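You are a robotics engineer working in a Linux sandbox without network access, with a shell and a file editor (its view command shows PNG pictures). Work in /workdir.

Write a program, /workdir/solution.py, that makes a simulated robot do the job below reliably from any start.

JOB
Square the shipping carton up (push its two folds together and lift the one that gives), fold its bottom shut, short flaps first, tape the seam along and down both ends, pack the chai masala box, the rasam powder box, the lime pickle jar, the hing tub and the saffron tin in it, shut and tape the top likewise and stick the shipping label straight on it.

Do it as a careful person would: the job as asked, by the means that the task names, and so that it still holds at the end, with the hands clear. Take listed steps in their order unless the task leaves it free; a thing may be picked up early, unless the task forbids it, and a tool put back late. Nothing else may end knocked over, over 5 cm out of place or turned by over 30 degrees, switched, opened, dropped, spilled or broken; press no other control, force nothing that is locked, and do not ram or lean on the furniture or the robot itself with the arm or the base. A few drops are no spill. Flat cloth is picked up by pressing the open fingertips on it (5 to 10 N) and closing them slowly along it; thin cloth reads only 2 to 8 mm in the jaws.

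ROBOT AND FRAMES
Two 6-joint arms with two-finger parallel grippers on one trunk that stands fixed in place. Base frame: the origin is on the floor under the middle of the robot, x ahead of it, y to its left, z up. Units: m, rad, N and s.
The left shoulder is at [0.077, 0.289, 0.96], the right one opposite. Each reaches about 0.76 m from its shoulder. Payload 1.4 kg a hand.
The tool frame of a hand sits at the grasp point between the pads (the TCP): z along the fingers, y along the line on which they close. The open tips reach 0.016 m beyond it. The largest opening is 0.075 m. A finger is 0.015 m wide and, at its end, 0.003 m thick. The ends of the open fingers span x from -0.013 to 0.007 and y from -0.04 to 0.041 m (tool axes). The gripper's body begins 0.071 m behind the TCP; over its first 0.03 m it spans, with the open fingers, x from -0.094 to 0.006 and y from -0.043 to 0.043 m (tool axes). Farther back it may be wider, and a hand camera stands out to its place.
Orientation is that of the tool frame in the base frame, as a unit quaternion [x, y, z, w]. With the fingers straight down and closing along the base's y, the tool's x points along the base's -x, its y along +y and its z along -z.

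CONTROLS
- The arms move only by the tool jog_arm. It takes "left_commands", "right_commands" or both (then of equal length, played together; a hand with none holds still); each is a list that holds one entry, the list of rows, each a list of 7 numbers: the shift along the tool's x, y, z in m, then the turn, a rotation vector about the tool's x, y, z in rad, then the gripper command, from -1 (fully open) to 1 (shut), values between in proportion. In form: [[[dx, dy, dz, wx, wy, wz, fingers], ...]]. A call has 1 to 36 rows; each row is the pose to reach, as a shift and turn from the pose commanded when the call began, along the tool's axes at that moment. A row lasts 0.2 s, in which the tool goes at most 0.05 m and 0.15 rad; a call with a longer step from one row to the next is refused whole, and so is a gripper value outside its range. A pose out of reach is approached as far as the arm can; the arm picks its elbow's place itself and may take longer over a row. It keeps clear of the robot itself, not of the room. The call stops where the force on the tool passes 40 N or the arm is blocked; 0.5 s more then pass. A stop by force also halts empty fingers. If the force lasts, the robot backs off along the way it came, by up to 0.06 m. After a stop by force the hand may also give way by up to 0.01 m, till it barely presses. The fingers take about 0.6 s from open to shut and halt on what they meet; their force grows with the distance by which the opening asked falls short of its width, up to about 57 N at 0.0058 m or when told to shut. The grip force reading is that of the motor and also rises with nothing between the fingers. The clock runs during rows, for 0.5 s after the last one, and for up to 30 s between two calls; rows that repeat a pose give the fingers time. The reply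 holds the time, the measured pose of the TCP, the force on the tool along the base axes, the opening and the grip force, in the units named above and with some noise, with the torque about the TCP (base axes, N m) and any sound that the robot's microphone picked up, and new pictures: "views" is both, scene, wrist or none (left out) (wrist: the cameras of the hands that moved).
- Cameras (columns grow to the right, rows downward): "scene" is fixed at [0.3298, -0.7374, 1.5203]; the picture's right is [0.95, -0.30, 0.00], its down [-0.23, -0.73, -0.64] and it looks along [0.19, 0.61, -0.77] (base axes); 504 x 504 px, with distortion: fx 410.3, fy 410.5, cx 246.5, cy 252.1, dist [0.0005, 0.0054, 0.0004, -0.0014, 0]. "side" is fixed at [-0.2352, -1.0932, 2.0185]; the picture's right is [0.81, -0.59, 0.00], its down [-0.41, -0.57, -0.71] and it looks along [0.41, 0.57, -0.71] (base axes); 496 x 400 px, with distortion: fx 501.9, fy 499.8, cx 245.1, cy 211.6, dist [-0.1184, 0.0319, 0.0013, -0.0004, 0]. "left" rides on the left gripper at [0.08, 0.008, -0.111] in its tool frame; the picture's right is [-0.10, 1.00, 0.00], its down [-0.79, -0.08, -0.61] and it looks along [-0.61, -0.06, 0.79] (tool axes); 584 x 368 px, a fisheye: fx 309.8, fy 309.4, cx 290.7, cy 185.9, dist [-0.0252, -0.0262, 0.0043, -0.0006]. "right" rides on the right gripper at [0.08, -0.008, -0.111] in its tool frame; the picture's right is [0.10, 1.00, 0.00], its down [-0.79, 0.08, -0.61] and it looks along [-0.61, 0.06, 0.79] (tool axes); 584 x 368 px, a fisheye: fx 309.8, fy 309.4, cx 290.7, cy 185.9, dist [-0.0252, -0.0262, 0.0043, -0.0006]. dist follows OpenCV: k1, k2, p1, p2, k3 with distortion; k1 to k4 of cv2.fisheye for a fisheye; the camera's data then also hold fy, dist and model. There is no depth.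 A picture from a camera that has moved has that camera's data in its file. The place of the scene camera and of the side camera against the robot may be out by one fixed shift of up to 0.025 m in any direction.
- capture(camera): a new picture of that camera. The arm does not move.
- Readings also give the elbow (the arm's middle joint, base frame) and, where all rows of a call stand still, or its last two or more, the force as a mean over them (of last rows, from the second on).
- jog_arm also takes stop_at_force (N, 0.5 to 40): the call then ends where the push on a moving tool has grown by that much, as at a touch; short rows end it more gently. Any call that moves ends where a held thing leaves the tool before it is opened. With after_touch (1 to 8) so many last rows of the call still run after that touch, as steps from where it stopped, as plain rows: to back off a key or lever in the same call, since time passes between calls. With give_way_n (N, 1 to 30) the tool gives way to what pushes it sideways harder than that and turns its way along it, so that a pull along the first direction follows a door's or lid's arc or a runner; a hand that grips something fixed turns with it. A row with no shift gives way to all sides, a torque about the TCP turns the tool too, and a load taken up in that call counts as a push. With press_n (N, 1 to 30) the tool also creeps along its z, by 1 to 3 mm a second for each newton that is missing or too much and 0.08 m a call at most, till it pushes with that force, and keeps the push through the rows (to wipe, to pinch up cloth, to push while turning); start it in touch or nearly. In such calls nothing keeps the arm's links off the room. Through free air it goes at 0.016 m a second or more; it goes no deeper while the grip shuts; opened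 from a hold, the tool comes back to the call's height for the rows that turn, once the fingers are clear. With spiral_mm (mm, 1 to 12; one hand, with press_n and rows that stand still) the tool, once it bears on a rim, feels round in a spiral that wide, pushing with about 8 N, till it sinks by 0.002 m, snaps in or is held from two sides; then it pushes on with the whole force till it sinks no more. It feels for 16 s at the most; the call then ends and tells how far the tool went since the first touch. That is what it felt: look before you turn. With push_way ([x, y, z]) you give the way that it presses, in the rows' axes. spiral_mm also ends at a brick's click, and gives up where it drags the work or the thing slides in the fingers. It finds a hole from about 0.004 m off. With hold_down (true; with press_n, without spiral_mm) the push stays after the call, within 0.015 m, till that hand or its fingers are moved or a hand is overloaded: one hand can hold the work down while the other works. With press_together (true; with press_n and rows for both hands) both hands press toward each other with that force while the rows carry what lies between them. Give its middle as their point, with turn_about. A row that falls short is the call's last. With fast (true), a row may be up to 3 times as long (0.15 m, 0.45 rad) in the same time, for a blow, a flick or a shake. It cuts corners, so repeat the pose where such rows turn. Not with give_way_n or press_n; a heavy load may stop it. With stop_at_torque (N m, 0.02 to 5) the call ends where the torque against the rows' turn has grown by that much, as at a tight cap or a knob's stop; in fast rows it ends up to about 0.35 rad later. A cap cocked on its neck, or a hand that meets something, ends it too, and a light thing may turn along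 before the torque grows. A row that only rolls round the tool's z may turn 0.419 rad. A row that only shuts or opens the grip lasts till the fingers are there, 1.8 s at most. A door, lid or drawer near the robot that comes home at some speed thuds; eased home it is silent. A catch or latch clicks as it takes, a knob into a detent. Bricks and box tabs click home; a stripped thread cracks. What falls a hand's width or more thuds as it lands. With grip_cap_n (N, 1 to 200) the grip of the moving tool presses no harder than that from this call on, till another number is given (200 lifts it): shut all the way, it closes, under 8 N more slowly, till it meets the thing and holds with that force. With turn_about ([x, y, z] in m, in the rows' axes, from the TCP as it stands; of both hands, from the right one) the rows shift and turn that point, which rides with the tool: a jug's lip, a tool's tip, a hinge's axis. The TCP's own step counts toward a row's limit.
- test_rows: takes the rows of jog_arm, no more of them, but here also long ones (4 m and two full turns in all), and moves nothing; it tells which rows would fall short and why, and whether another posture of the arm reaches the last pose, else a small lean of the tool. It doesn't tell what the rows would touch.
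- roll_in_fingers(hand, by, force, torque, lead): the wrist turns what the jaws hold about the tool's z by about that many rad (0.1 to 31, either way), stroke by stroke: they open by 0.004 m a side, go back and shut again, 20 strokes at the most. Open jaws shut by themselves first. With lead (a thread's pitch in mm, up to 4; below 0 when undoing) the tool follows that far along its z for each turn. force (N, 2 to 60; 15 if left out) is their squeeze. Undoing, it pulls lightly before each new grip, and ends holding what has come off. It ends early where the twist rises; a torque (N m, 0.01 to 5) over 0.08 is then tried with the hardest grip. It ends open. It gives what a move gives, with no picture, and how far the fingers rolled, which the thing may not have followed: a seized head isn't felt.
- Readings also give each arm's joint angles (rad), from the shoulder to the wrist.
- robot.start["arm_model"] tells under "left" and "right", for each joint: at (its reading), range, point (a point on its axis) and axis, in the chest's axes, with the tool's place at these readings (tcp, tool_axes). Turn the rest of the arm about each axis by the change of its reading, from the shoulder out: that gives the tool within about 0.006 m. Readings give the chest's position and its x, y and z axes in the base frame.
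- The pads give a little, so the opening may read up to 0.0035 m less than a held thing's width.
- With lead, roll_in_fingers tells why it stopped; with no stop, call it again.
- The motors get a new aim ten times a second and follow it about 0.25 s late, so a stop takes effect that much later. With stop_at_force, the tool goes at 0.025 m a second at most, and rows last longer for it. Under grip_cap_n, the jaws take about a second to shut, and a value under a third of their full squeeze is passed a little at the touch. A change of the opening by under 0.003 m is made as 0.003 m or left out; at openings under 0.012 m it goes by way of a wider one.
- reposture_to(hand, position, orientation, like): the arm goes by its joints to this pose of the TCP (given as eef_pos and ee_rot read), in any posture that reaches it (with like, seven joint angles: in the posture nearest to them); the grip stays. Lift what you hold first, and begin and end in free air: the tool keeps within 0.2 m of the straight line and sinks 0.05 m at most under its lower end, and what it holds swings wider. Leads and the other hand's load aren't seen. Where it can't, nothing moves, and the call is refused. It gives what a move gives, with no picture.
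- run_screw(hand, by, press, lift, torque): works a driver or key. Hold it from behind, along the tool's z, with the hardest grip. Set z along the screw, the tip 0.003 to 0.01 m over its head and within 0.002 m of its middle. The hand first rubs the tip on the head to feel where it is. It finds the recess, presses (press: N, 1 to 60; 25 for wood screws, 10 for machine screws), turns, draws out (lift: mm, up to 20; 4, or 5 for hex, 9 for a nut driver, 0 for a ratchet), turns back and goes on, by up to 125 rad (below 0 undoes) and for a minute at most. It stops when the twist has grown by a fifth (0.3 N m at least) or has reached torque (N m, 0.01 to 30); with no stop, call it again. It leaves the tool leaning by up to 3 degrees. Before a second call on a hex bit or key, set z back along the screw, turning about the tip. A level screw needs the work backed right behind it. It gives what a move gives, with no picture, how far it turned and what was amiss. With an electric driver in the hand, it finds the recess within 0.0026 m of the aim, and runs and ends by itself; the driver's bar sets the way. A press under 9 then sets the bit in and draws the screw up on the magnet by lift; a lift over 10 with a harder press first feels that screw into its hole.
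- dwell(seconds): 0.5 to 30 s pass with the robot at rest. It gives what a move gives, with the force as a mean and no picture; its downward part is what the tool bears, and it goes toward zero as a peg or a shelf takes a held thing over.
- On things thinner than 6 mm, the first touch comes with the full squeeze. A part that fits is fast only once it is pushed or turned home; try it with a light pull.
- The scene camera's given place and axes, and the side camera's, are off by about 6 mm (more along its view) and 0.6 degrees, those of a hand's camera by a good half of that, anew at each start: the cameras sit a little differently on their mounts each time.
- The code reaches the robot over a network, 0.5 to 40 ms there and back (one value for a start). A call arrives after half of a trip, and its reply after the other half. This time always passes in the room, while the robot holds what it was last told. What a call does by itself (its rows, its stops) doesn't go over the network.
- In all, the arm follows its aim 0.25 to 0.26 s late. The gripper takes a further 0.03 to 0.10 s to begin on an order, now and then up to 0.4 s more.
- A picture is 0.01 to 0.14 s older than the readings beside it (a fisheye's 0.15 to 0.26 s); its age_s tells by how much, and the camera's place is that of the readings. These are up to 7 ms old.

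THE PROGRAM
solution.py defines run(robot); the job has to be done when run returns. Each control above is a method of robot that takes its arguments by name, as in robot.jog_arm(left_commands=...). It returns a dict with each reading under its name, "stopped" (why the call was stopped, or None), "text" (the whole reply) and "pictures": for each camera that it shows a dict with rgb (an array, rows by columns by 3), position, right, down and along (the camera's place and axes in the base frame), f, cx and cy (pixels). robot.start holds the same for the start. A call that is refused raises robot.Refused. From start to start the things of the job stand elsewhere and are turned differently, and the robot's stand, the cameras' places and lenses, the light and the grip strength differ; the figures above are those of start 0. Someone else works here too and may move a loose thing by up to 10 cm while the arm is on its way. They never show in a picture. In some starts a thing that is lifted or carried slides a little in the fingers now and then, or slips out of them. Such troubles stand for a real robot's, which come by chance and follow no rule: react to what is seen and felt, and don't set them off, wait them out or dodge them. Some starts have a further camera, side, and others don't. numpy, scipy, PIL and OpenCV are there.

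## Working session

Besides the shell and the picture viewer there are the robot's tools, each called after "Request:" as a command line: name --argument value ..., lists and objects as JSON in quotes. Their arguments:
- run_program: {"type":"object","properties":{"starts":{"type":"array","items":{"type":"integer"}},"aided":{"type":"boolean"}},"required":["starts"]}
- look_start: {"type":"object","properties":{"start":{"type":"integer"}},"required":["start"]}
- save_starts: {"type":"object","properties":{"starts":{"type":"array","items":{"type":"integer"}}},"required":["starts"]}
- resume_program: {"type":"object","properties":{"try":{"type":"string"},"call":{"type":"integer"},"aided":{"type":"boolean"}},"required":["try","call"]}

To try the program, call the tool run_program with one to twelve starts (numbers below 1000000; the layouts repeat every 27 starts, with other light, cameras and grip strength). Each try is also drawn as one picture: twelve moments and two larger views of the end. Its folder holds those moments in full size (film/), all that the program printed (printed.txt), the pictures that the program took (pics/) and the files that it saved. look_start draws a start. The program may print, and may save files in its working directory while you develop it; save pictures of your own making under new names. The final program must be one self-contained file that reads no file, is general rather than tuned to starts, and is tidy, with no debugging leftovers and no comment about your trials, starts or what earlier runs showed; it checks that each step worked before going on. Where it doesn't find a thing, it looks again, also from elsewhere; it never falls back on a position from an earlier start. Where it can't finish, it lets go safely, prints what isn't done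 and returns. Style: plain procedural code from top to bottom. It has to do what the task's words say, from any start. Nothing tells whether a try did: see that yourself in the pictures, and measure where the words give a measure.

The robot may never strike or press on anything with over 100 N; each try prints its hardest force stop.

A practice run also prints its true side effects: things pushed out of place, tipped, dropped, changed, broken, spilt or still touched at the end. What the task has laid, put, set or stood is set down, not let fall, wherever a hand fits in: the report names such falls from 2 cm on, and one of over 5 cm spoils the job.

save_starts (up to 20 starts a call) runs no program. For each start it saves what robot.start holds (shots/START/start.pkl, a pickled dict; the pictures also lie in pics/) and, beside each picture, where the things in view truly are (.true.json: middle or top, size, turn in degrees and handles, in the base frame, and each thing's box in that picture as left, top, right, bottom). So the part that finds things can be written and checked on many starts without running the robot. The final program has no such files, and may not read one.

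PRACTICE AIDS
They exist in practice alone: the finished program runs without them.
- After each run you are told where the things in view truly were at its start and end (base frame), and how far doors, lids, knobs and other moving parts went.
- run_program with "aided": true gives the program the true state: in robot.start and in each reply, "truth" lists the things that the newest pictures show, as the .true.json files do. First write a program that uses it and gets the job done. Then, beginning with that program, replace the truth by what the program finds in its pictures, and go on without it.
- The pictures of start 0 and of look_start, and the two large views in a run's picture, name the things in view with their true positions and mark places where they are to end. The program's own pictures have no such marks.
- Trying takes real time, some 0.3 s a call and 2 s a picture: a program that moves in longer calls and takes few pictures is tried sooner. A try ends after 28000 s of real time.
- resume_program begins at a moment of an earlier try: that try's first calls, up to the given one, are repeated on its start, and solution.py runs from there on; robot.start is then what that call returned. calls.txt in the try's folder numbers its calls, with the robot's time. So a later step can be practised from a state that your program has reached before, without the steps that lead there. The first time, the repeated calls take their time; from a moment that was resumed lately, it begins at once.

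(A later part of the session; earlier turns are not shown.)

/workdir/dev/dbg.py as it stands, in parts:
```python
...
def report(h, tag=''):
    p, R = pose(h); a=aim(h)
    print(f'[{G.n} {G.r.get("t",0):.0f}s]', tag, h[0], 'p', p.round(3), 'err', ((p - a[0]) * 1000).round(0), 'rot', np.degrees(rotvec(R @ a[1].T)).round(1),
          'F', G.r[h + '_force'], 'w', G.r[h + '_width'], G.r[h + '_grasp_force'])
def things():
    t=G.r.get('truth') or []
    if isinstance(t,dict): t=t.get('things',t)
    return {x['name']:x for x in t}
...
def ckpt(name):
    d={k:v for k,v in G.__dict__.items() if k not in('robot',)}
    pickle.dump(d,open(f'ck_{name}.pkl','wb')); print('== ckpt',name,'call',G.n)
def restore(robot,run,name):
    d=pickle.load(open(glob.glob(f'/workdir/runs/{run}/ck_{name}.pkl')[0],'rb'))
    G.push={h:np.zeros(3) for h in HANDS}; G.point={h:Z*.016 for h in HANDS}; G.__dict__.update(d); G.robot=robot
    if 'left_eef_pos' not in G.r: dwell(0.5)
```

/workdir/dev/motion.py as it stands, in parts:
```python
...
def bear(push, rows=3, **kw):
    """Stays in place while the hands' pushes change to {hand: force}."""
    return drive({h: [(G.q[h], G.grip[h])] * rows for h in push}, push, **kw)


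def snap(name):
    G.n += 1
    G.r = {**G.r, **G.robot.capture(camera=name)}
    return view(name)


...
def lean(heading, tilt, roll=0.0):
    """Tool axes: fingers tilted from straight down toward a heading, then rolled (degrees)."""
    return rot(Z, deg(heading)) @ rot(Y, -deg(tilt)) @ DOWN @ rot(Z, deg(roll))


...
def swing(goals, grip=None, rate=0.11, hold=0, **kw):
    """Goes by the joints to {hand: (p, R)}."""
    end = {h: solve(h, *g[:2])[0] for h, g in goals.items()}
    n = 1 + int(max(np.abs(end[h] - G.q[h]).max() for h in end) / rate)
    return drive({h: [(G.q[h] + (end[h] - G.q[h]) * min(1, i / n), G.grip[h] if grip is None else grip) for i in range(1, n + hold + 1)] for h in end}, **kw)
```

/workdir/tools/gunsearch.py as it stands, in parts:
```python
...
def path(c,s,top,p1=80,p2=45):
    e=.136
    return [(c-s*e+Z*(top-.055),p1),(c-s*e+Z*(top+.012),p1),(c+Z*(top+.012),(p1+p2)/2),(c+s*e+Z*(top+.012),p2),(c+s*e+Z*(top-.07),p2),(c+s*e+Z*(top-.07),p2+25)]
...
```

```bash
cd /workdir; cat dev/vision.py; cat tools/t.py tools/ortho.py tools/last.sh tools/mont.py
```

```text
from motion import *
from scipy.ndimage import map_coordinates
from scipy.optimize import least_squares

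TABLE = 0.74
LONG, WIDE, FLAP, CARD = 0.24, 0.17, 0.085, 0.004


def learn_cast(cam):
    """The camera's colour cast, taken from the grey table top."""
    P = np.array([[x, y, TABLE] for x in np.arange(0.34, 0.8, 0.01) for y in np.arange(-0.7, 0.36, 0.01)])
    px = project(cam, P)
    im = cv2.GaussianBlur(cam['rgb'].astype(np.float32), (0, 0), 1.5)
    px = px[in_view(cam, px, 5)].astype(int)
    c = np.log(im[px[:, 1], px[:, 0]] + 4)
    d = np.stack([c[:, 0] - c[:, 1], c[:, 2] - c[:, 1]], 1)[(c[:, 1] > math.log(80)) & (c[:, 1] < math.log(195))]
    d = d[(d[:, 0] - d[:, 1] < 0.33) & (np.abs(d) < 0.25).all(1)]
    m = np.median(d, 0)
    m = np.median(d[np.abs(d - m).max(1) < 0.05], 0)
    G.cast[cam['name']] = np.exp(-V(m[0], 0, m[1])).astype(np.float32)


def in_view(cam, px, border):
    H, W = cam['rgb'].shape[:2]
    return (px[..., 0] > border) & (px[..., 0] < W - 1 - border) & (px[..., 1] > border) & (px[..., 1] < H - 1 - border)


def brown(cam):
    """Adds white-balanced colour maps to a view; returns red minus blue, which is about zero on the table."""
    if 'brown' not in cam:
        im = cv2.GaussianBlur(cam['rgb'].astype(np.float32), (0, 0), 0.7) * G.cast[cam['name']]
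        lg = np.log(im + 4)
        cam.update(im=im, brown=im[..., 0] - im[..., 2], rb=lg[..., 0] - lg[..., 2], rg=lg[..., 0] - lg[..., 1])
    return cam['brown']


def is_card(rb, rg):
    return (rb > 0.32) & (rb < 0.9) & (rg > 0.09) & (rg < 0.36) & (rg < 0.62 * rb)


def sample(img, px):
    return map_coordinates(img, [px[..., 1], px[..., 0]], order=1, mode='nearest')


def flat_edges(m=(0.136, 0.132, 0.003, 0.003)):
    """Outline of the flat carton's upper face: points, edge directions, outward directions (x to the top, y to the left fold)."""
    lo, sh, g1, g2 = m
    def z(y):
        return 0.0139 - max(0.0, y - 0.035) * 0.035
    segs = []
    for s in (-1, 1):
        segs += [((s * lo, -0.205 + g1), (s * lo, 0.035 - g1), s * X), ((s * sh, 0.035 + g2), (s * sh, 0.205 - g2), s * X),
                 ((s * 0.053, -0.205 + g1), (s * lo, -0.205 + g1), -Y), ((s * 0.05, 0.205 - g2), (s * sh, 0.205 - g2), Y)]
    segs += [((-0.049, -0.205), (0.049, -0.205), -Y), ((-0.045, 0.205), (0.045, 0.205), Y)]
    P, D, N = [], [], []
    for (a, b, n), k in zip(segs, [14, 10, 6, 6] * 2 + [6, 6]):
        a, b = V(*a, z(a[1])), V(*b, z(b[1]))
        for t in (np.arange(k) + 0.5) / k:
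            P.append(a + (b - a) * t)
            D.append(unit(b - a))
            N.append(n)
    return np.array(P), np.array(D), np.array(N)


def find_edges(cam, P, D, N, reach):
    """Searches across each projected edge for the step from card to something else."""
    f = brown(cam)
    px = project(cam, P)
    t = project(cam, P + D * 0.002) - px
    n = np.stack([t[:, 1], -t[:, 0]], 1) / (np.linalg.norm(t, axis=1, keepdims=True) + 1e-9)
    n *= np.sign(((project(cam, P + N * 0.002) - px) * n).sum(1) + 1e-12)[:, None]
    s = np.arange(-reach - 4, reach + 4.01, 0.5)
    Q = px[:, None] + n[:, None] * s[None, :, None]
    v = sample(f, Q)
    g = v[:, :-4] - v[:, 4:]
    k = np.arange(8, len(s) - 8)
    inner, outer = Q[:, k - 6], Q[:, k + 8]
    rb, rg = sample(cam['rb'], inner), sample(cam['rg'], inner)
    card = is_card(rb, rg)
    score = g[:, k - 2] * card * (1 - 0.4 * np.abs(s[k]) / (reach + 1))
    best = score.argmax(1)
    i, j = np.arange(len(P)), k[best] - 2
    a, b, c = g[i, j - 1], g[i, j], g[i, j + 1]
    off = s[k[best]] + 0.25 * np.clip((a - c) / np.minimum(a - 2 * b + c, -1e-6), -2, 2)
    hit = px + n * off[:, None]
    inside = sample(f, hit - n * 3)
    far = sample(cam['im'][..., 1], hit + n * 7)
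    ok = (score[i, best] > 0.2 * inside) & (inside > 18) & (far > 0.42 * sample(cam['im'][..., 1], hit - n * 3))
    ok &= in_view(cam, hit, 4) & (((P - cam['p']) @ cam['R'][:, 2]) > 0.02)
    return ok, hit, n


def ground(x0, x1, y0, y1, z, cell):
    xs, ys = np.arange(x0, x1, cell), np.arange(y0, y1, cell)
    return np.stack([*np.meshgrid(xs, ys, indexing='ij'), np.full((len(xs), len(ys)), z)], -1)


def find_flat(cams):
    """Place (x, y, turn) of the flat carton from whole pictures, or None."""
    P = ground(0.1, 0.95, -0.7, 0.3, TABLE + 0.012, 0.005)
    vote = np.zeros(P.shape[:2], np.float32)
    for cam in cams:
        brown(cam)
        px = project(cam, P)
        rb, rg, g = sample(cam['rb'], px), sample(cam['rg'], px), sample(cam['im'][..., 1], px)
        vote += in_view(cam, px, 2) * (g > 60) * (is_card(rb, rg) * 1.0 - (np.abs(rb) < 0.15) * (g < 200))
    k = np.arange(-56, 57) * 0.005
    a, b = np.meshgrid(k, k, indexing='ij')
    best = (0, None)
    for t in np.radians(np.arange(-90, 90, 2)):
        u, v = np.abs(a * math.cos(t) + b * math.sin(t)), np.abs(b * math.cos(t) - a * math.sin(t))
        inner, outer = (u < 0.134) & (v < 0.204), (u < 0.164) & (v < 0.234)
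        score = cv2.filter2D(vote, -1, (inner * 2.0 - outer).astype(np.float32) / outer.sum(), borderType=cv2.BORDER_CONSTANT)
        i = np.unravel_index(score.argmax(), score.shape)
        if score[i] > best[0]:
            best = (score[i], V(*P[i][:2], t))
    return best[1] if best[0] > 0.35 * len(cams) else None


def slot_side(cam, flat):
    """Positive if the dark slots between the flaps lie on the side where the model has them."""
    def dark(y):
        P = np.array([[[s * u, y + d, 0.012] for d in np.arange(-0.014, 0.0141, 0.001)] for s in (-1, 1) for u in np.linspace(0.062, 0.122, 7)])
        px = project(cam, V(*flat[:2], TABLE) + P @ rot(Z, flat[2]).T)
        g, ok = sample(cam['im'][..., 1], px), is_card(sample(cam['rb'], px), sample(cam['rg'], px)) & in_view(cam, px, 2)
        return ((1 - g.min(1) / np.median(g, 1)) * (ok[:, 0] & ok[:, -1])).sum()
    return dark(0.035) - dark(-0.035)


def nudged(cam, x):
    return dict(cam, p=cam['p'] + x[:3], R=turned(x[3:6]) @ cam['R'])


def sight_flat(cam, flat, reaches=(36, 28, 18, 10, 5, 3)):
    """The camera's place in the flat carton's frame, with the root of its information matrix, or None."""
    brown(cam)
    P, D, N = flat_edges()
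    A = rot(Z, flat[2])
    cam, x = dict(cam, p=A.T @ (cam['p'] - V(*flat[:2], TABLE)), R=A.T @ cam['R']), np.zeros(6)
    for reach in reaches:
        ok, hit, n = find_edges(nudged(cam, x), P, D, N, reach)
        if ok.sum() < 25:
            return None
        fit = least_squares(lambda x: np.r_[((project(nudged(cam, x), P[ok]) - hit[ok]) * n[ok]).sum(1), x * reach / V(.2, .2, .2, 1, 1, 1)],
                            x, loss='cauchy', f_scale=max(0.4, reach / 8), max_nfev=12)
        x = fit.x
    good = np.abs(fit.fun[:-6]) < 1.0
    if good.sum() < 40 or good.mean() < 0.75:
        return None
    cam = nudged(cam, x)
    keep = np.nonzero(ok)[0][good]
    J = np.stack([((project(nudged(cam, e * 1e-5), P[keep]) - project(cam, P[keep])) * n[keep]).sum(1) / 1e-5 for e in np.eye(6)], 1)
    cov = np.linalg.inv(J.T @ J + np.eye(6)) * 1.5 ** 2 + np.diag(V(.0008, .0008, .0008, .002, .002, .002) ** 2)
    return cam['p'], cam['R'], np.linalg.cholesky(np.linalg.inv(cov)).T


def finger_tip(cams):
    """Picture place of the shut fingertips; only the gripper is dark in all of a hand's pictures."""
    g = np.percentile([c['rgb'][110:200, 250:335].astype(np.float32).mean(2) for c in cams], 70, axis=0)
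    g = cv2.resize(g, None, fx=4, fy=4, interpolation=cv2.INTER_LINEAR)
    body = g < (np.median(g[300:, 140:200]) + np.median(g[:60])) / 2
    n, lab = cv2.connectedComponents(body.astype(np.uint8))
    body = lab == np.bincount(lab[-1][lab[-1] > 0]).argmax()
    top = int(np.argmax(body.sum(1) >= 16))
    return V(250 + (np.nonzero(body[top + 6:top + 18])[1].mean() + 0.5) / 4 - 0.5, 110 + top / 4 - 0.5)


def adjust(shots, tips, flat):
    """Fits both arms' unknowns and the carton's place to the hand cameras' sightings of the flat carton."""
    def misfit(x):
        A, c = rot(Z, x[46]), V(x[44], x[45], TABLE)
        out = []
        for i, h in enumerate(HANDS):
            arm = x[22 * i:22 * i + 22]
            sag_of = np.r_[0, arm[6:10], 0]
            for s in shots:
                if s['name'] == h and s['seen']:
                    p, R = eye(h, *place_of(h, s['q'] + arm[:6] + sag_of * s['weight'] - BACKLASH * s['way'], arm), arm)
                    out.append(s['seen'][2] @ np.r_[A.T @ (p - c) - s['seen'][0], cv2.Rodrigues(A.T @ R @ s['seen'][1].T)[0].ravel()])
            p, R = eye(h, np.zeros(3), np.eye(3), arm)
            out.append((project(dict(tips[h][0], p=p, R=R), V(0.0055, 0, 0.016)) - tips[h][1]) / 1.0)
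            out.append((arm - ARM_MEAN) / ARM_SPREAD)
            out.append((place_of(h, usual[h] + arm[:6] + sag_of * load[h], arm)[0] - fk(h, usual[h])[0]) / 0.005)
        return np.concatenate(out)
    usual = {h: ik(h, root(h) * V(1, 0.5, 0) + V(0.36, 0, 0.85), lean(0, 15))[0] for h in HANDS}
    load = {h: weight(h, usual[h]) for h in HANDS}
    for s in shots:
        s['weight'] = weight(s['name'], s['q'])
    fit = least_squares(misfit, np.r_[G.arm['left'], G.arm['right'], flat], loss='soft_l1', f_scale=2.0, x_scale=np.r_[ARM_SPREAD, ARM_SPREAD, .01, .01, .02], max_nfev=10)
    G.arm = {'left': fit.x[:22], 'right': fit.x[22:44]}
    for s in shots:
        s['p'], s['R'] = eye(s['name'], *place_of(s['name'], s['q'] + unseen(s['name'], s['q'], s['way'], G.arm[s['name']])))
    return fit.x[44:], math.sqrt((fit.fun ** 2).mean())
import sys; sys.path.insert(0,'/workdir/dev')
from geo import *
import pickle,json,glob
def truth(s):
    T={}
    for f in glob.glob(f'/workdir/shots/{s}/pics/*.true.json'):
        for t in json.load(open(f))['things']: T[t['name']]=t
    return T
def start(s): return pickle.load(open(f'/workdir/shots/{s}/start.pkl','rb'))
def loadcam(f):
    f=f.replace('.png','')
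    d=json.load(open(f+'.json')); d['rgb']=cv2.imread(f+'.png')[...,::-1].copy(); return cam_of(d)
def big(cam,s=2): return cv2.resize(cam['rgb'][...,::-1],None,fx=s,fy=s,interpolation=cv2.INTER_CUBIC)
def line(im,cam,a,b,col=(0,255,0),s=2,n=12):
    P=np.linspace(a,b,n); px=(project(cam,P)+0.5)*s-0.5
    cv2.polylines(im,[np.round(px*8).astype(np.int32)],False,col,1,cv2.LINE_AA,3)
def poly(im,cam,P,col=(0,255,0),s=2):
    for i in range(len(P)): line(im,cam,P[i],P[(i+1)%len(P)],col,s)
def grid(ims,cols):
    h=max(i.shape[0] for i in ims); w=max(i.shape[1] for i in ims)
    M=np.zeros(((len(ims)+cols-1)//cols*h,cols*w,3),np.uint8)
    for k,i in enumerate(ims): M[k//cols*h:k//cols*h+i.shape[0],k%cols*w:k%cols*w+i.shape[1]]=i
    return M
def flat_truth(s):
    T=truth(s); b=T['shipping carton back wall']; l=T['shipping carton left wall']
    u=unit((V(*l['centre'])-V(*b['centre']))*V(1,1,0)); c=V(*b['centre'])+u*0.085
    return V(c[0],c[1],math.atan2(u[1],u[0])-math.pi/2)
from t import *
def ortho(cam,c,yaw,z,xr,yr,S=3000,grid=0.02):
    xs=np.arange(xr[0],xr[1],1/S); ys=np.arange(yr[1],yr[0],-1/S)
    P=np.stack([*np.meshgrid(xs,ys),np.zeros((len(ys),len(xs)))],-1)@rot(Z,yaw).T+V(c[0],c[1],z)
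    px=project(cam,P).astype(np.float32)
    im=cv2.remap(cam['rgb'][...,::-1],px[...,0],px[...,1],cv2.INTER_CUBIC)
    o=im.copy()
    for x in np.arange(math.ceil(xr[0]/grid)*grid,xr[1],grid):
        u=int(round((x-xr[0])*S)); cv2.line(o,(u,0),(u,im.shape[0]),(255,255,0)); cv2.putText(im,f'{x*1000:.0f}',(u+2,12),0,.4,(255,0,0))
    for y in np.arange(math.ceil(yr[0]/grid)*grid,yr[1],grid):
        v=int(round((yr[1]-y)*S)); cv2.line(o,(0,v),(im.shape[1],v),(255,255,0)); cv2.putText(im,f'{y*1000:.0f}',(2,v-2),0,.4,(255,0,0))
    return cv2.addWeighted(im,.7,o,.3,0)
#!/bin/bash
# montage of the pictures of the newest run: last.sh cols scale [glob]
d=$(ls -dt /workdir/runs/*/ | head -1)
python3 /workdir/tools/mont.py /workdir/v/a.png $1 $2 $(ls $d/pics/${3:-*}.png | grep -v /000_)
import sys,cv2,numpy as np
# usage: mont.py out cols scale files...
out=sys.argv[1]; cols=int(sys.argv[2]); s=float(sys.argv[3])
ims=[]
for f in sys.argv[4:]:
    im=cv2.imread(f); im=cv2.resize(im,None,fx=s,fy=s,interpolation=cv2.INTER_AREA if s<1 else cv2.INTER_CUBIC)
    cv2.putText(im,'/'.join(f.split('/')[-3:]).replace('pics/','').replace('.png',''),(3,12),cv2.FONT_HERSHEY_SIMPLEX,0.42,(0,255,255),1)
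    ims.append(im)
h=max(i.shape[0] for i in ims); w=max(i.shape[1] for i in ims)
rows=(len(ims)+cols-1)//cols
M=np.zeros((rows*h,cols*w,3),np.uint8)
for k,i in enumerate(ims):
    M[k//cols*h:k//cols*h+i.shape[0],k%cols*w:k%cols*w+i.shape[1]]=i
cv2.imwrite(out,M)
```

```bash
cd /workdir; cat runs/023_start5/printed.txt; ls runs/023_start5 runs/023_start5/pics; ls runs/020_start5 runs/021_start5; ls start0/pics; python3 -c "
import json
d=json.load(open('shots/5/pics/000_scene.true.json'))
print(json.dumps(d)[:6000])"
```

```text
[20 46s] grip r p [ 0.443 -0.549  0.766] err [ 1.  0. -0.] rot [-0.1  0.1  0. ] F [-5.3, 4.3, 1.0] w 0.0219 59.5
[21 47s] lift r p [ 0.438 -0.545  0.781] err [ -4.   4. -15.] rot [1.1 1.8 0.2] F [0.2, 0.3, -7.9] w 0.0219 58.7
   gun lift {'centre': [0.481, -0.521, 0.782], 'size': [0.307, 0.125, 0.058], 'yaw': 10.0, 'tilt': 2, 'foot_top_z': [0.746, 0.817], 'handles': [[0.392, -0.554, 0.784]]}
[22 49s] turned r p [ 0.494 -0.609  0.793] err [-0. -2. -3.] rot [-0.9  0.9 -0.4] F [-8.5, 5.6, -3.7] w 0.0219 59.0
   gun turned {'centre': [0.518, -0.565, 0.795], 'size': [0.307, 0.125, 0.058], 'yaw': 39.0, 'tilt': 1, 'foot_top_z': [0.762, 0.827], 'handles': [[0.457, -0.637, 0.797]]}
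   !! reach right 0 -0.053 [-0.63  1.3   0.24  1.53  1.32 -1.31] [ 0.4939 -0.6067  0.886 ]
   !! reach right 0 -0.141 [-0.63  1.25  0.24  1.59  1.32 -1.31] [ 0.4939 -0.6067  0.886 ]
   gun put {'centre': [0.52, -0.565, 0.769], 'size': [0.307, 0.125, 0.058], 'yaw': 39.0, 'tilt': 0, 'foot_top_z': [0.74, 0.798], 'handles': [[0.459, -0.638, 0.769]]}
[-0.8623  1.1114  0.6969  1.3184  1.0496  1.606 ]
[34 69s] grip r p [ 0.495 -0.611  0.765] err [ 3. -2. -1.] rot [-0.2 -0.4 -0.6] F [-1.3, -0.7, 4.3] w 0.0219 59.2
   gun grip {'centre': [0.525, -0.564, 0.772], 'size': [0.307, 0.125, 0.058], 'yaw': 38.0, 'tilt': 4, 'foot_top_z': [0.732, 0.812], 'handles': [[0.463, -0.636, 0.765]]}
[35 71s] lift r p [ 0.491 -0.6    0.793] err [ -1.   9. -23.] rot [ 2.6  1.8 -0.3] F [1.6, -2.4, -6.2] w 0.0219 58.8
   gun lift {'centre': [0.52, -0.554, 0.798], 'size': [0.307, 0.125, 0.058], 'yaw': 38.0, 'tilt': 5, 'foot_top_z': [0.755, 0.841], 'handles': [[0.458, -0.626, 0.791]]}
   !! reach right 0 -0.111 [-0.86  1.24  0.24  1.65  1.05  1.61] [ 0.4925 -0.6085  0.966 ]
   !! reach right 0 -0.165 [-0.86  1.19  0.24  1.7   1.05  1.61] [ 0.4925 -0.6085  0.966 ]
[37 79s] up r p [ 0.489 -0.335  1.027] err [  6.   6. -18.] rot [0.1 3.7 0.3] F [5.6, -0.7, -2.5] w 0.0219 59.1
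   gun up {'centre': [0.476, -0.37, 0.976], 'size': [0.307, 0.125, 0.058], 'yaw': -113.0, 'tilt': 83, 'foot_top_z': [0.809, 1.142], 'handles': [[0.487, -0.328, 1.06]]}
[-0.0385 -0.1489  2.0658  0.164   1.669  -0.2451] (array([ 0.48  , -0.3722,  0.9997]), array([[-0.    ,  0.    , -1.    ],
       [-0.2588, -0.9659,  0.    ],
       [-0.9659,  0.2588,  0.    ]]))
== ckpt gun call 38
runs/023_start5:
calls.txt
ck_gun.pkl
film
film.png
pics
printed.txt
solution.py

runs/023_start5/pics:
020_side.json
020_side.png
029_scene.json
029_scene.png
030_scene.json
030_scene.png
034_scene.json
034_scene.png
044_right.json
044_right.png
044_scene.json
044_scene.png
045_scene.json
045_scene.png
047_right.json
047_right.png
047_scene.json
047_scene.png
048_side.json
048_side.png
runs/020_start5:
calls.txt
ck_s75.pkl
ck_sq.pkl
film
film.png
pics
printed.txt
solution.py

runs/021_start5:
calls.txt
ck_sq.pkl
film
film.png
pics
printed.txt
solution.py
000_left.json
000_left.png
000_right.json
000_right.png
000_scene.json
000_scene.png
000_side.json
000_side.png
{"time_s": 0.0, "things": [{"name": "shipping carton", "centre": [0.478, -0.105, 0.742], "size": [0.24, 0.101, 0.004], "yaw": -90.0, "tilt": 0, "foot_top_z": [0.74, 0.743]}, {"name": "chai masala box", "centre": [0.479, 0.19, 0.777], "size": [0.056, 0.034, 0.075], "yaw": -68.0, "tilt": 0, "foot_top_z": [0.74, 0.815], "box": [153, 158, 184, 200]}, {"name": "shipping carton inside", "top": [0.433, -0.105, 0.828], "size": [0.228, 0.158], "yaw": -90.0}, {"name": "rasam powder box", "centre": [0.333, 0.112, 0.777], "size": [0.056, 0.034, 0.075], "yaw": 81.0, "tilt": 0, "foot_top_z": [0.74, 0.815], "box": [120, 221, 130, 232]}, {"name": "lime pickle jar", "centre": [0.588, 0.282, 0.775], "size": [0.052, 0.052, 0.07], "yaw": -138.0, "tilt":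 0, "foot_top_z": [0.74, 0.81], "box": [181, 122, 205, 157]}, {"name": "hing tub", "centre": [0.658, 0.027, 0.771], "size": [0.04, 0.04, 0.062], "yaw": -71.0, "tilt": 0, "foot_top_z": [0.74, 0.802], "box": [263, 184, 283, 214]}, {"name": "saffron tin", "centre": [0.469, 0.352, 0.758], "size": [0.046, 0.046, 0.036], "yaw": 96.0, "tilt": 0, "foot_top_z": [0.74, 0.776], "box": [130, 133, 149, 156]}, {"name": "shipping label", "centre": [0.603, 0.14, 0.815], "size": [0.076, 0.114, 0.0], "yaw": -90.0, "tilt": 0, "foot_top_z": [0.814, 0.816], "box": [196, 143, 257, 182]}, {"name": "shipping carton left bottom flap", "centre": [0.388, -0.07, 0.749], "handles": [[0.353, -0.097, 0.75]], "moves": "turns", "axis": [0.0, -1.0, 0.03], "pivot": [0.431, -0.07, 0.749], "now": 0.0, "shut_open": [90.0, 0.0], "box": [147, 251, 220, 330]}, {"name": "shipping carton front bottom flap", "centre": [0.384, -0.105, 0.742], "handles": [[0.349, -0.066, 0.742]], "moves": "turns", "axis": [0.0, 1.0, 0.0], "pivot": [0.427, -0.105, 0.742], "now": 0.0, "shut_open": [90.0, 0.0], "box": [145, 269, 219, 362]}, {"name": "shipping carton left wall", "centre": [0.478, -0.07, 0.749], "moves": "turns", "axis": [-1.0, 0.0, 0.0], "pivot": [0.478, -0.155, 0.75], "now": 2.0, "shut_open": [90.0, 0.0], "box": [183, 233, 262, 311]}, {"name": "shipping carton back bottom flap", "centre": [0.384, -0.275, 0.752], "handles": [[0.349, -0.314, 0.752]], "moves": "turns", "axis": [0.0, -1.0, 0.0], "pivot": [0.427, -0.275, 0.752], "now": 0.0, "shut_open": [90.0, 0.0], "box": [179, 313, 284, 445]}, {"name": "shipping carton right bottom flap", "centre": [0.388, -0.31, 0.745], "handles": [[0.353, -0.283, 0.744]], "moves": "turns", "axis": [0.0, 1.0, -0.03], "pivot": [0.431, -0.31, 0.745], "now": -0.0, "shut_open": [90.0, 0.0],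 "box": [241, 420, 283, 445]}, {"name": "shipping carton back wall", "centre": [0.478, -0.275, 0.752], "moves": "turns", "axis": [-1.0, 0.0, 0.0], "pivot": [0.478, -0.395, 0.75], "now": 178.0, "shut_open": [90.0, 0.0], "box": [218, 289, 334, 422]}, {"name": "label feeder", "centre": [0.629, 0.14, 0.777], "size": [0.12, 0.118, 0.075], "yaw": -90.0, "tilt": 0, "foot_top_z": [0.74, 0.815], "box": [203, 135, 272, 204]}, {"name": "shipping carton left top flap", "centre": [0.568, -0.07, 0.749], "handles": [[0.603, -0.07, 0.749]], "moves": "turns", "axis": [0.0, 1.0, -0.03], "pivot": [0.525, -0.07, 0.749], "now": 0.0, "shut_open": [90.0, 0.0], "box": [223, 219, 297, 289]}]}
```

View /workdir/runs/023_start5/film.png

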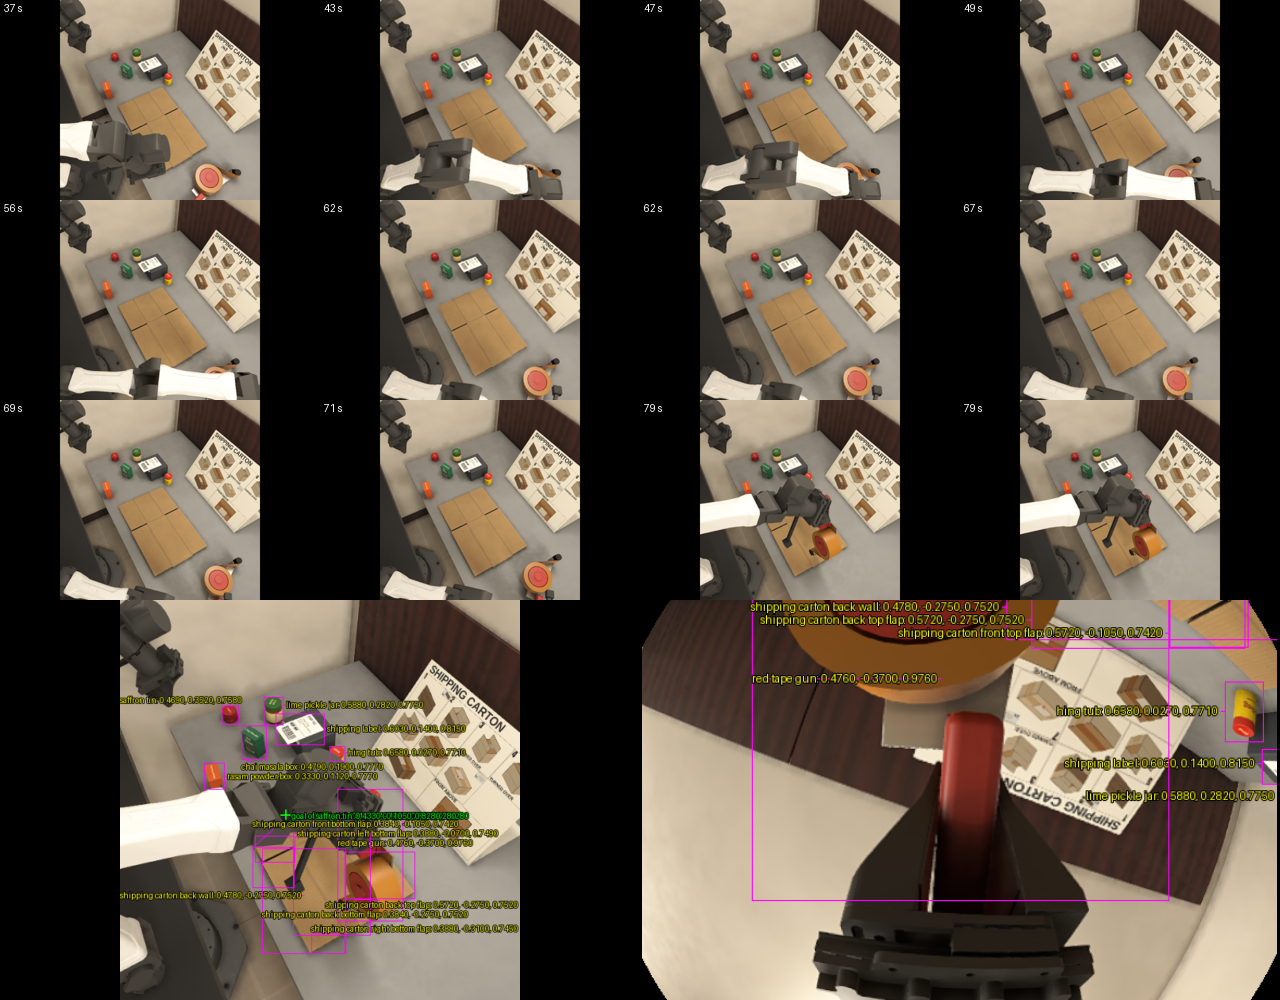

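```bash
cd /workdir; cat > dev/gunlib.py <<'EOF'
from dbg import *
ROLLER=V(.1415,-.0505,0)
def grasp(gx,t,flip):
    R=rot(Y,-deg(t))@DOWN
    if flip: R=R@rot(Z,math.pi)
    return V(gx,-.019,-.003),R
def gun(p,s,psi):
    a=deg(psi); gx=-math.cos(a)*s-math.sin(a)*Z; gy=-math.sin(a)*s+math.cos(a)*Z
    R=np.column_stack([gx,gy,np.cross(gx,gy)]); return p-R@ROLLER,R
def on(o,g,d=0*Z): return o[0]+o[1]@g[0]+d, o[1]@g[1]
def gunrep(tag):
    t=things().get('red tape gun'); print('   gun',tag,t and {k:t[k] for k in t if k not in('name','box')})
    for n,t in things().items():
        if 'tape' in n and n!='red tape gun': print('   ',t)
EOF
cat > solution.py <<'EOF'
import sys; sys.path.insert(0, '/workdir/dev')
from gunlib import *
def run(robot):
    restore(robot,'023_start5','gun'); h='right'; g=G.g
    G.load[h]=(0.5,g[1].T@(V(.02,-.005,0)-g[0])); G.point[h]=g[1].T@(ROLLER-g[0])
    RL=lean(-70,20,0)
    swing({'left':tip(V(.42,-.06,.80),RL)})
    go({'left':[tip(V(.42,-.06,.752),RL)],h:[on(gun(V(.48,-.36,.81),Y,70),g)]}); bear({'left':-Z*8,h:0*Z},views='both')
    report(h,'above'); report('left'); gunrep('above'); print(list(things()))
    zc=.74+.014+.012
    go({h:[on(gun(V(.48,-.36,zc),Y,70),g)]},step=.01); bear({h:-Z*6},views='scene'); report(h,'down'); gunrep('down'); snap('left')
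    go({h:[on(gun(V(.48,-.22,zc),Y,70),g)]},step=.01,views='scene'); report(h,'drawn'); gunrep('drawn'); snap('left'); snap('side')
    ckpt('drawn')
    go({h:[on(gun(V(.48,-.20,zc+.06),Y,70),g)]},step=.01,push={h:0*Z},views='scene'); report(h,'lifted'); gunrep('lifted'); snap('left'); snap('side')
EOF
```

```text
(no output)
```

Request:
resume_program --try "023_start5" --call 38 --aided true

```text
start 5: the program ran to its end; ended at 92 s after 12 calls; force stops 0; side effects: order carton left bottom is still touched; order gun is still touched; picture: runs/024_start5/film.png
truly, at the start (base frame, m): shipping carton middle [0.478, -0.105, 0.742], turned -90.0 degrees; chai masala box middle [0.479, 0.19, 0.777], turned -68.0 degrees; shipping carton inside top [0.433, -0.105, 0.828], turned -90.0 degrees; rasam powder box middle [0.333, 0.112, 0.777], turned 81.0 degrees; lime pickle jar middle [0.588, 0.282, 0.775], turned -138.0 degrees; hing tub middle [0.658, 0.027, 0.771], turned -71.0 degrees; saffron tin middle [0.469, 0.352, 0.758], turned 96.0 degrees; shipping label middle [0.603, 0.14, 0.815], turned -90.0 degrees; shipping carton left bottom flap middle [0.388, -0.07, 0.749], turned to 0.0 degrees (shut 90.0, open 0.0); shipping carton front bottom flap middle [0.384, -0.105, 0.742], turned to 0.0 degrees (shut 90.0, open 0.0); shipping carton left wall middle [0.478, -0.07, 0.749], turned to 2.0 degrees (shut 90.0, open 0.0); shipping carton back bottom flap middle [0.384, -0.275, 0.752], turned to 0.0 degrees (shut 90.0, open 0.0); shipping carton right bottom flap middle [0.388, -0.31, 0.745], turned to -0.0 degrees (shut 90.0, open 0.0); shipping carton back wall middle [0.478, -0.275, 0.752], turned to 178.0 degrees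 (shut 90.0, open 0.0); label feeder middle [0.629, 0.14, 0.777], turned -90.0 degrees; shipping carton left top flap middle [0.568, -0.07, 0.749], turned to 0.0 degrees (shut 90.0, open 0.0)
truly, at the end (base frame, m): shipping carton middle [0.478, -0.105, 0.742], turned -90.0 degrees; shipping carton inside top [0.433, -0.105, 0.828], turned -90.0 degrees; rasam powder box middle [0.333, 0.112, 0.777], turned 81.0 degrees; lime pickle jar middle [0.588, 0.282, 0.775], turned -138.0 degrees; hing tub middle [0.658, 0.027, 0.771], turned -71.0 degrees; saffron tin middle [0.469, 0.352, 0.758], turned 96.0 degrees; shipping label middle [0.603, 0.14, 0.815], turned -90.0 degrees; shipping carton left bottom flap middle [0.388, -0.07, 0.748], turned to 0.3 degrees (shut 90.0, open 0.0); shipping carton front bottom flap middle [0.384, -0.105, 0.742], turned to 0.0 degrees (shut 90.0, open 0.0); shipping carton left wall middle [0.478, -0.07, 0.749], turned to 2.0 degrees (shut 90.0, open 0.0); red tape gun middle [0.485, -0.195, 0.961], turned -101.0 degrees; shipping carton left top flap middle [0.568, -0.07, 0.749], turned to 0.0 degrees (shut 90.0, open 0.0); shipping carton front top flap middle [0.572, -0.105, 0.742], turned to 0.0 degrees (shut 90.0, open 0.0); shipping carton back bottom flap middle [0.384, -0.275, 0.752], turned to 0.0 degrees (shut 90.0, open 0.0); shipping carton back wall middle [0.478, -0.275, 0.752], turned to 178.0 degrees (shut 90.0, open 0.0); shipping carton right bottom flap middle [0.388, -0.31, 0.745], turned to 0.0 degrees (shut 90.0, open 0.0)
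truly, parts that move: shipping carton left bottom flap turns from 90 (shut) to 0 (open) degrees: 0 at the start, 0 to 0.3 on the way, 0.3 at the end; shipping carton front bottom flap turns from 90 (shut) to 0 (open) degrees: 0 at the start, 0 to 0 on the way, 0 at the end; shipping carton left wall turns from 90 (shut) to 0 (open) degrees: 2 at the start, 2 to 2 on the way, 2 at the end; shipping carton back bottom flap turns from 90 (shut) to 0 (open) degrees: 0 at the start, 0 to 0 on the way, 0 at the end; shipping carton right bottom flap turns from 90 (shut) to 0 (open) degrees: -0 at the start, -0 to -0 on the way, 0 at the end; shipping carton back wall turns from 90 (shut) to 0 (open) degrees: 178 at the start, 178 to 178 on the way, 178 at the end; shipping carton left top flap turns from 90 (shut) to 0 (open) degrees: 0 at the start, 0 to 0 on the way, 0 at the end; shipping carton right wall turns from 90 (shut) to 0 (open) degrees: 2 at the start, 2 to 2 on the way, 2 at the end
[41 84s] above r p [ 0.496 -0.319  0.997] err [13.  4. -5.] rot [-0.7  1.  -0.1] F [0.5, -0.1, -2.1] w 0.0219 58.9
[41 84s]  l p [ 0.411 -0.053  0.767] err [-7.  2.  0.] rot [ 1.5  1.3 -0.1] F [2.6, -2.5, 16.5] w 0.0 45.0
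   gun above {'centre': [0.485, -0.359, 0.949], 'size': [0.307, 0.125, 0.058], 'yaw': -101.0, 'tilt': 86, 'foot_top_z': [0.782, 1.116], 'handles': [[0.491, -0.309, 1.03]]}
['shipping carton', 'chai masala box', 'shipping carton inside', 'rasam powder box', 'lime pickle jar', 'hing tub', 'saffron tin', 'shipping label', 'shipping carton left bottom flap', 'shipping carton front bottom flap', 'shipping carton left wall', 'red tape gun', 'shipping carton left top flap', 'shipping carton front top flap', 'shipping carton back bottom flap', 'shipping carton back wall']
[43 86s] down r p [ 0.498 -0.32   0.961] err [15.  4.  3.] rot [-1.1 -0.7  0. ] F [-1.4, 0.2, 5.9] w 0.0219 58.6
   gun down {'centre': [0.49, -0.36, 0.915], 'size': [0.307, 0.125, 0.058], 'yaw': -95.0, 'tilt': 88, 'foot_top_z': [0.749, 1.082], 'handles': [[0.493, -0.309, 0.996]]}
[45 90s] drawn r p [ 0.496 -0.185  0.96 ] err [13. -1.  1.] rot [-3.1 -0.  -0.8] F [-2.9, -4.8, 2.9] w 0.0219 59.3
   gun drawn {'centre': [0.487, -0.227, 0.915], 'size': [0.307, 0.125, 0.058], 'yaw': -98.0, 'tilt': 88, 'foot_top_z': [0.749, 1.082], 'handles': [[0.493, -0.174, 0.994]]}
== ckpt drawn call 47
[48 92s] lifted r p [ 0.496 -0.156  1.009] err [13.  8. -9.] rot [-1.2  1.3  0.1] F [0.5, -1.1, -6.9] w 0.0219 58.8
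   gun lifted {'centre': [0.485, -0.195, 0.961], 'size': [0.307, 0.125, 0.058], 'yaw': -101.0, 'tilt': 86, 'foot_top_z': [0.794, 1.128], 'handles': [[0.492, -0.144, 1.041]]}
```

```bash
cd /workdir; ls runs/024_start5/pics; tools/last.sh 3 1.0
```

```text
053_side.json
053_side.png
056_left.json
056_left.png
056_right.json
056_right.png
056_scene.json
056_scene.png
058_scene.json
058_scene.png
059_left.json
059_left.png
060_scene.json
060_scene.png
061_left.json
061_left.png
062_side.json
062_side.png
063_scene.json
063_scene.png
064_left.json
064_left.png
065_side.json
065_side.png
```

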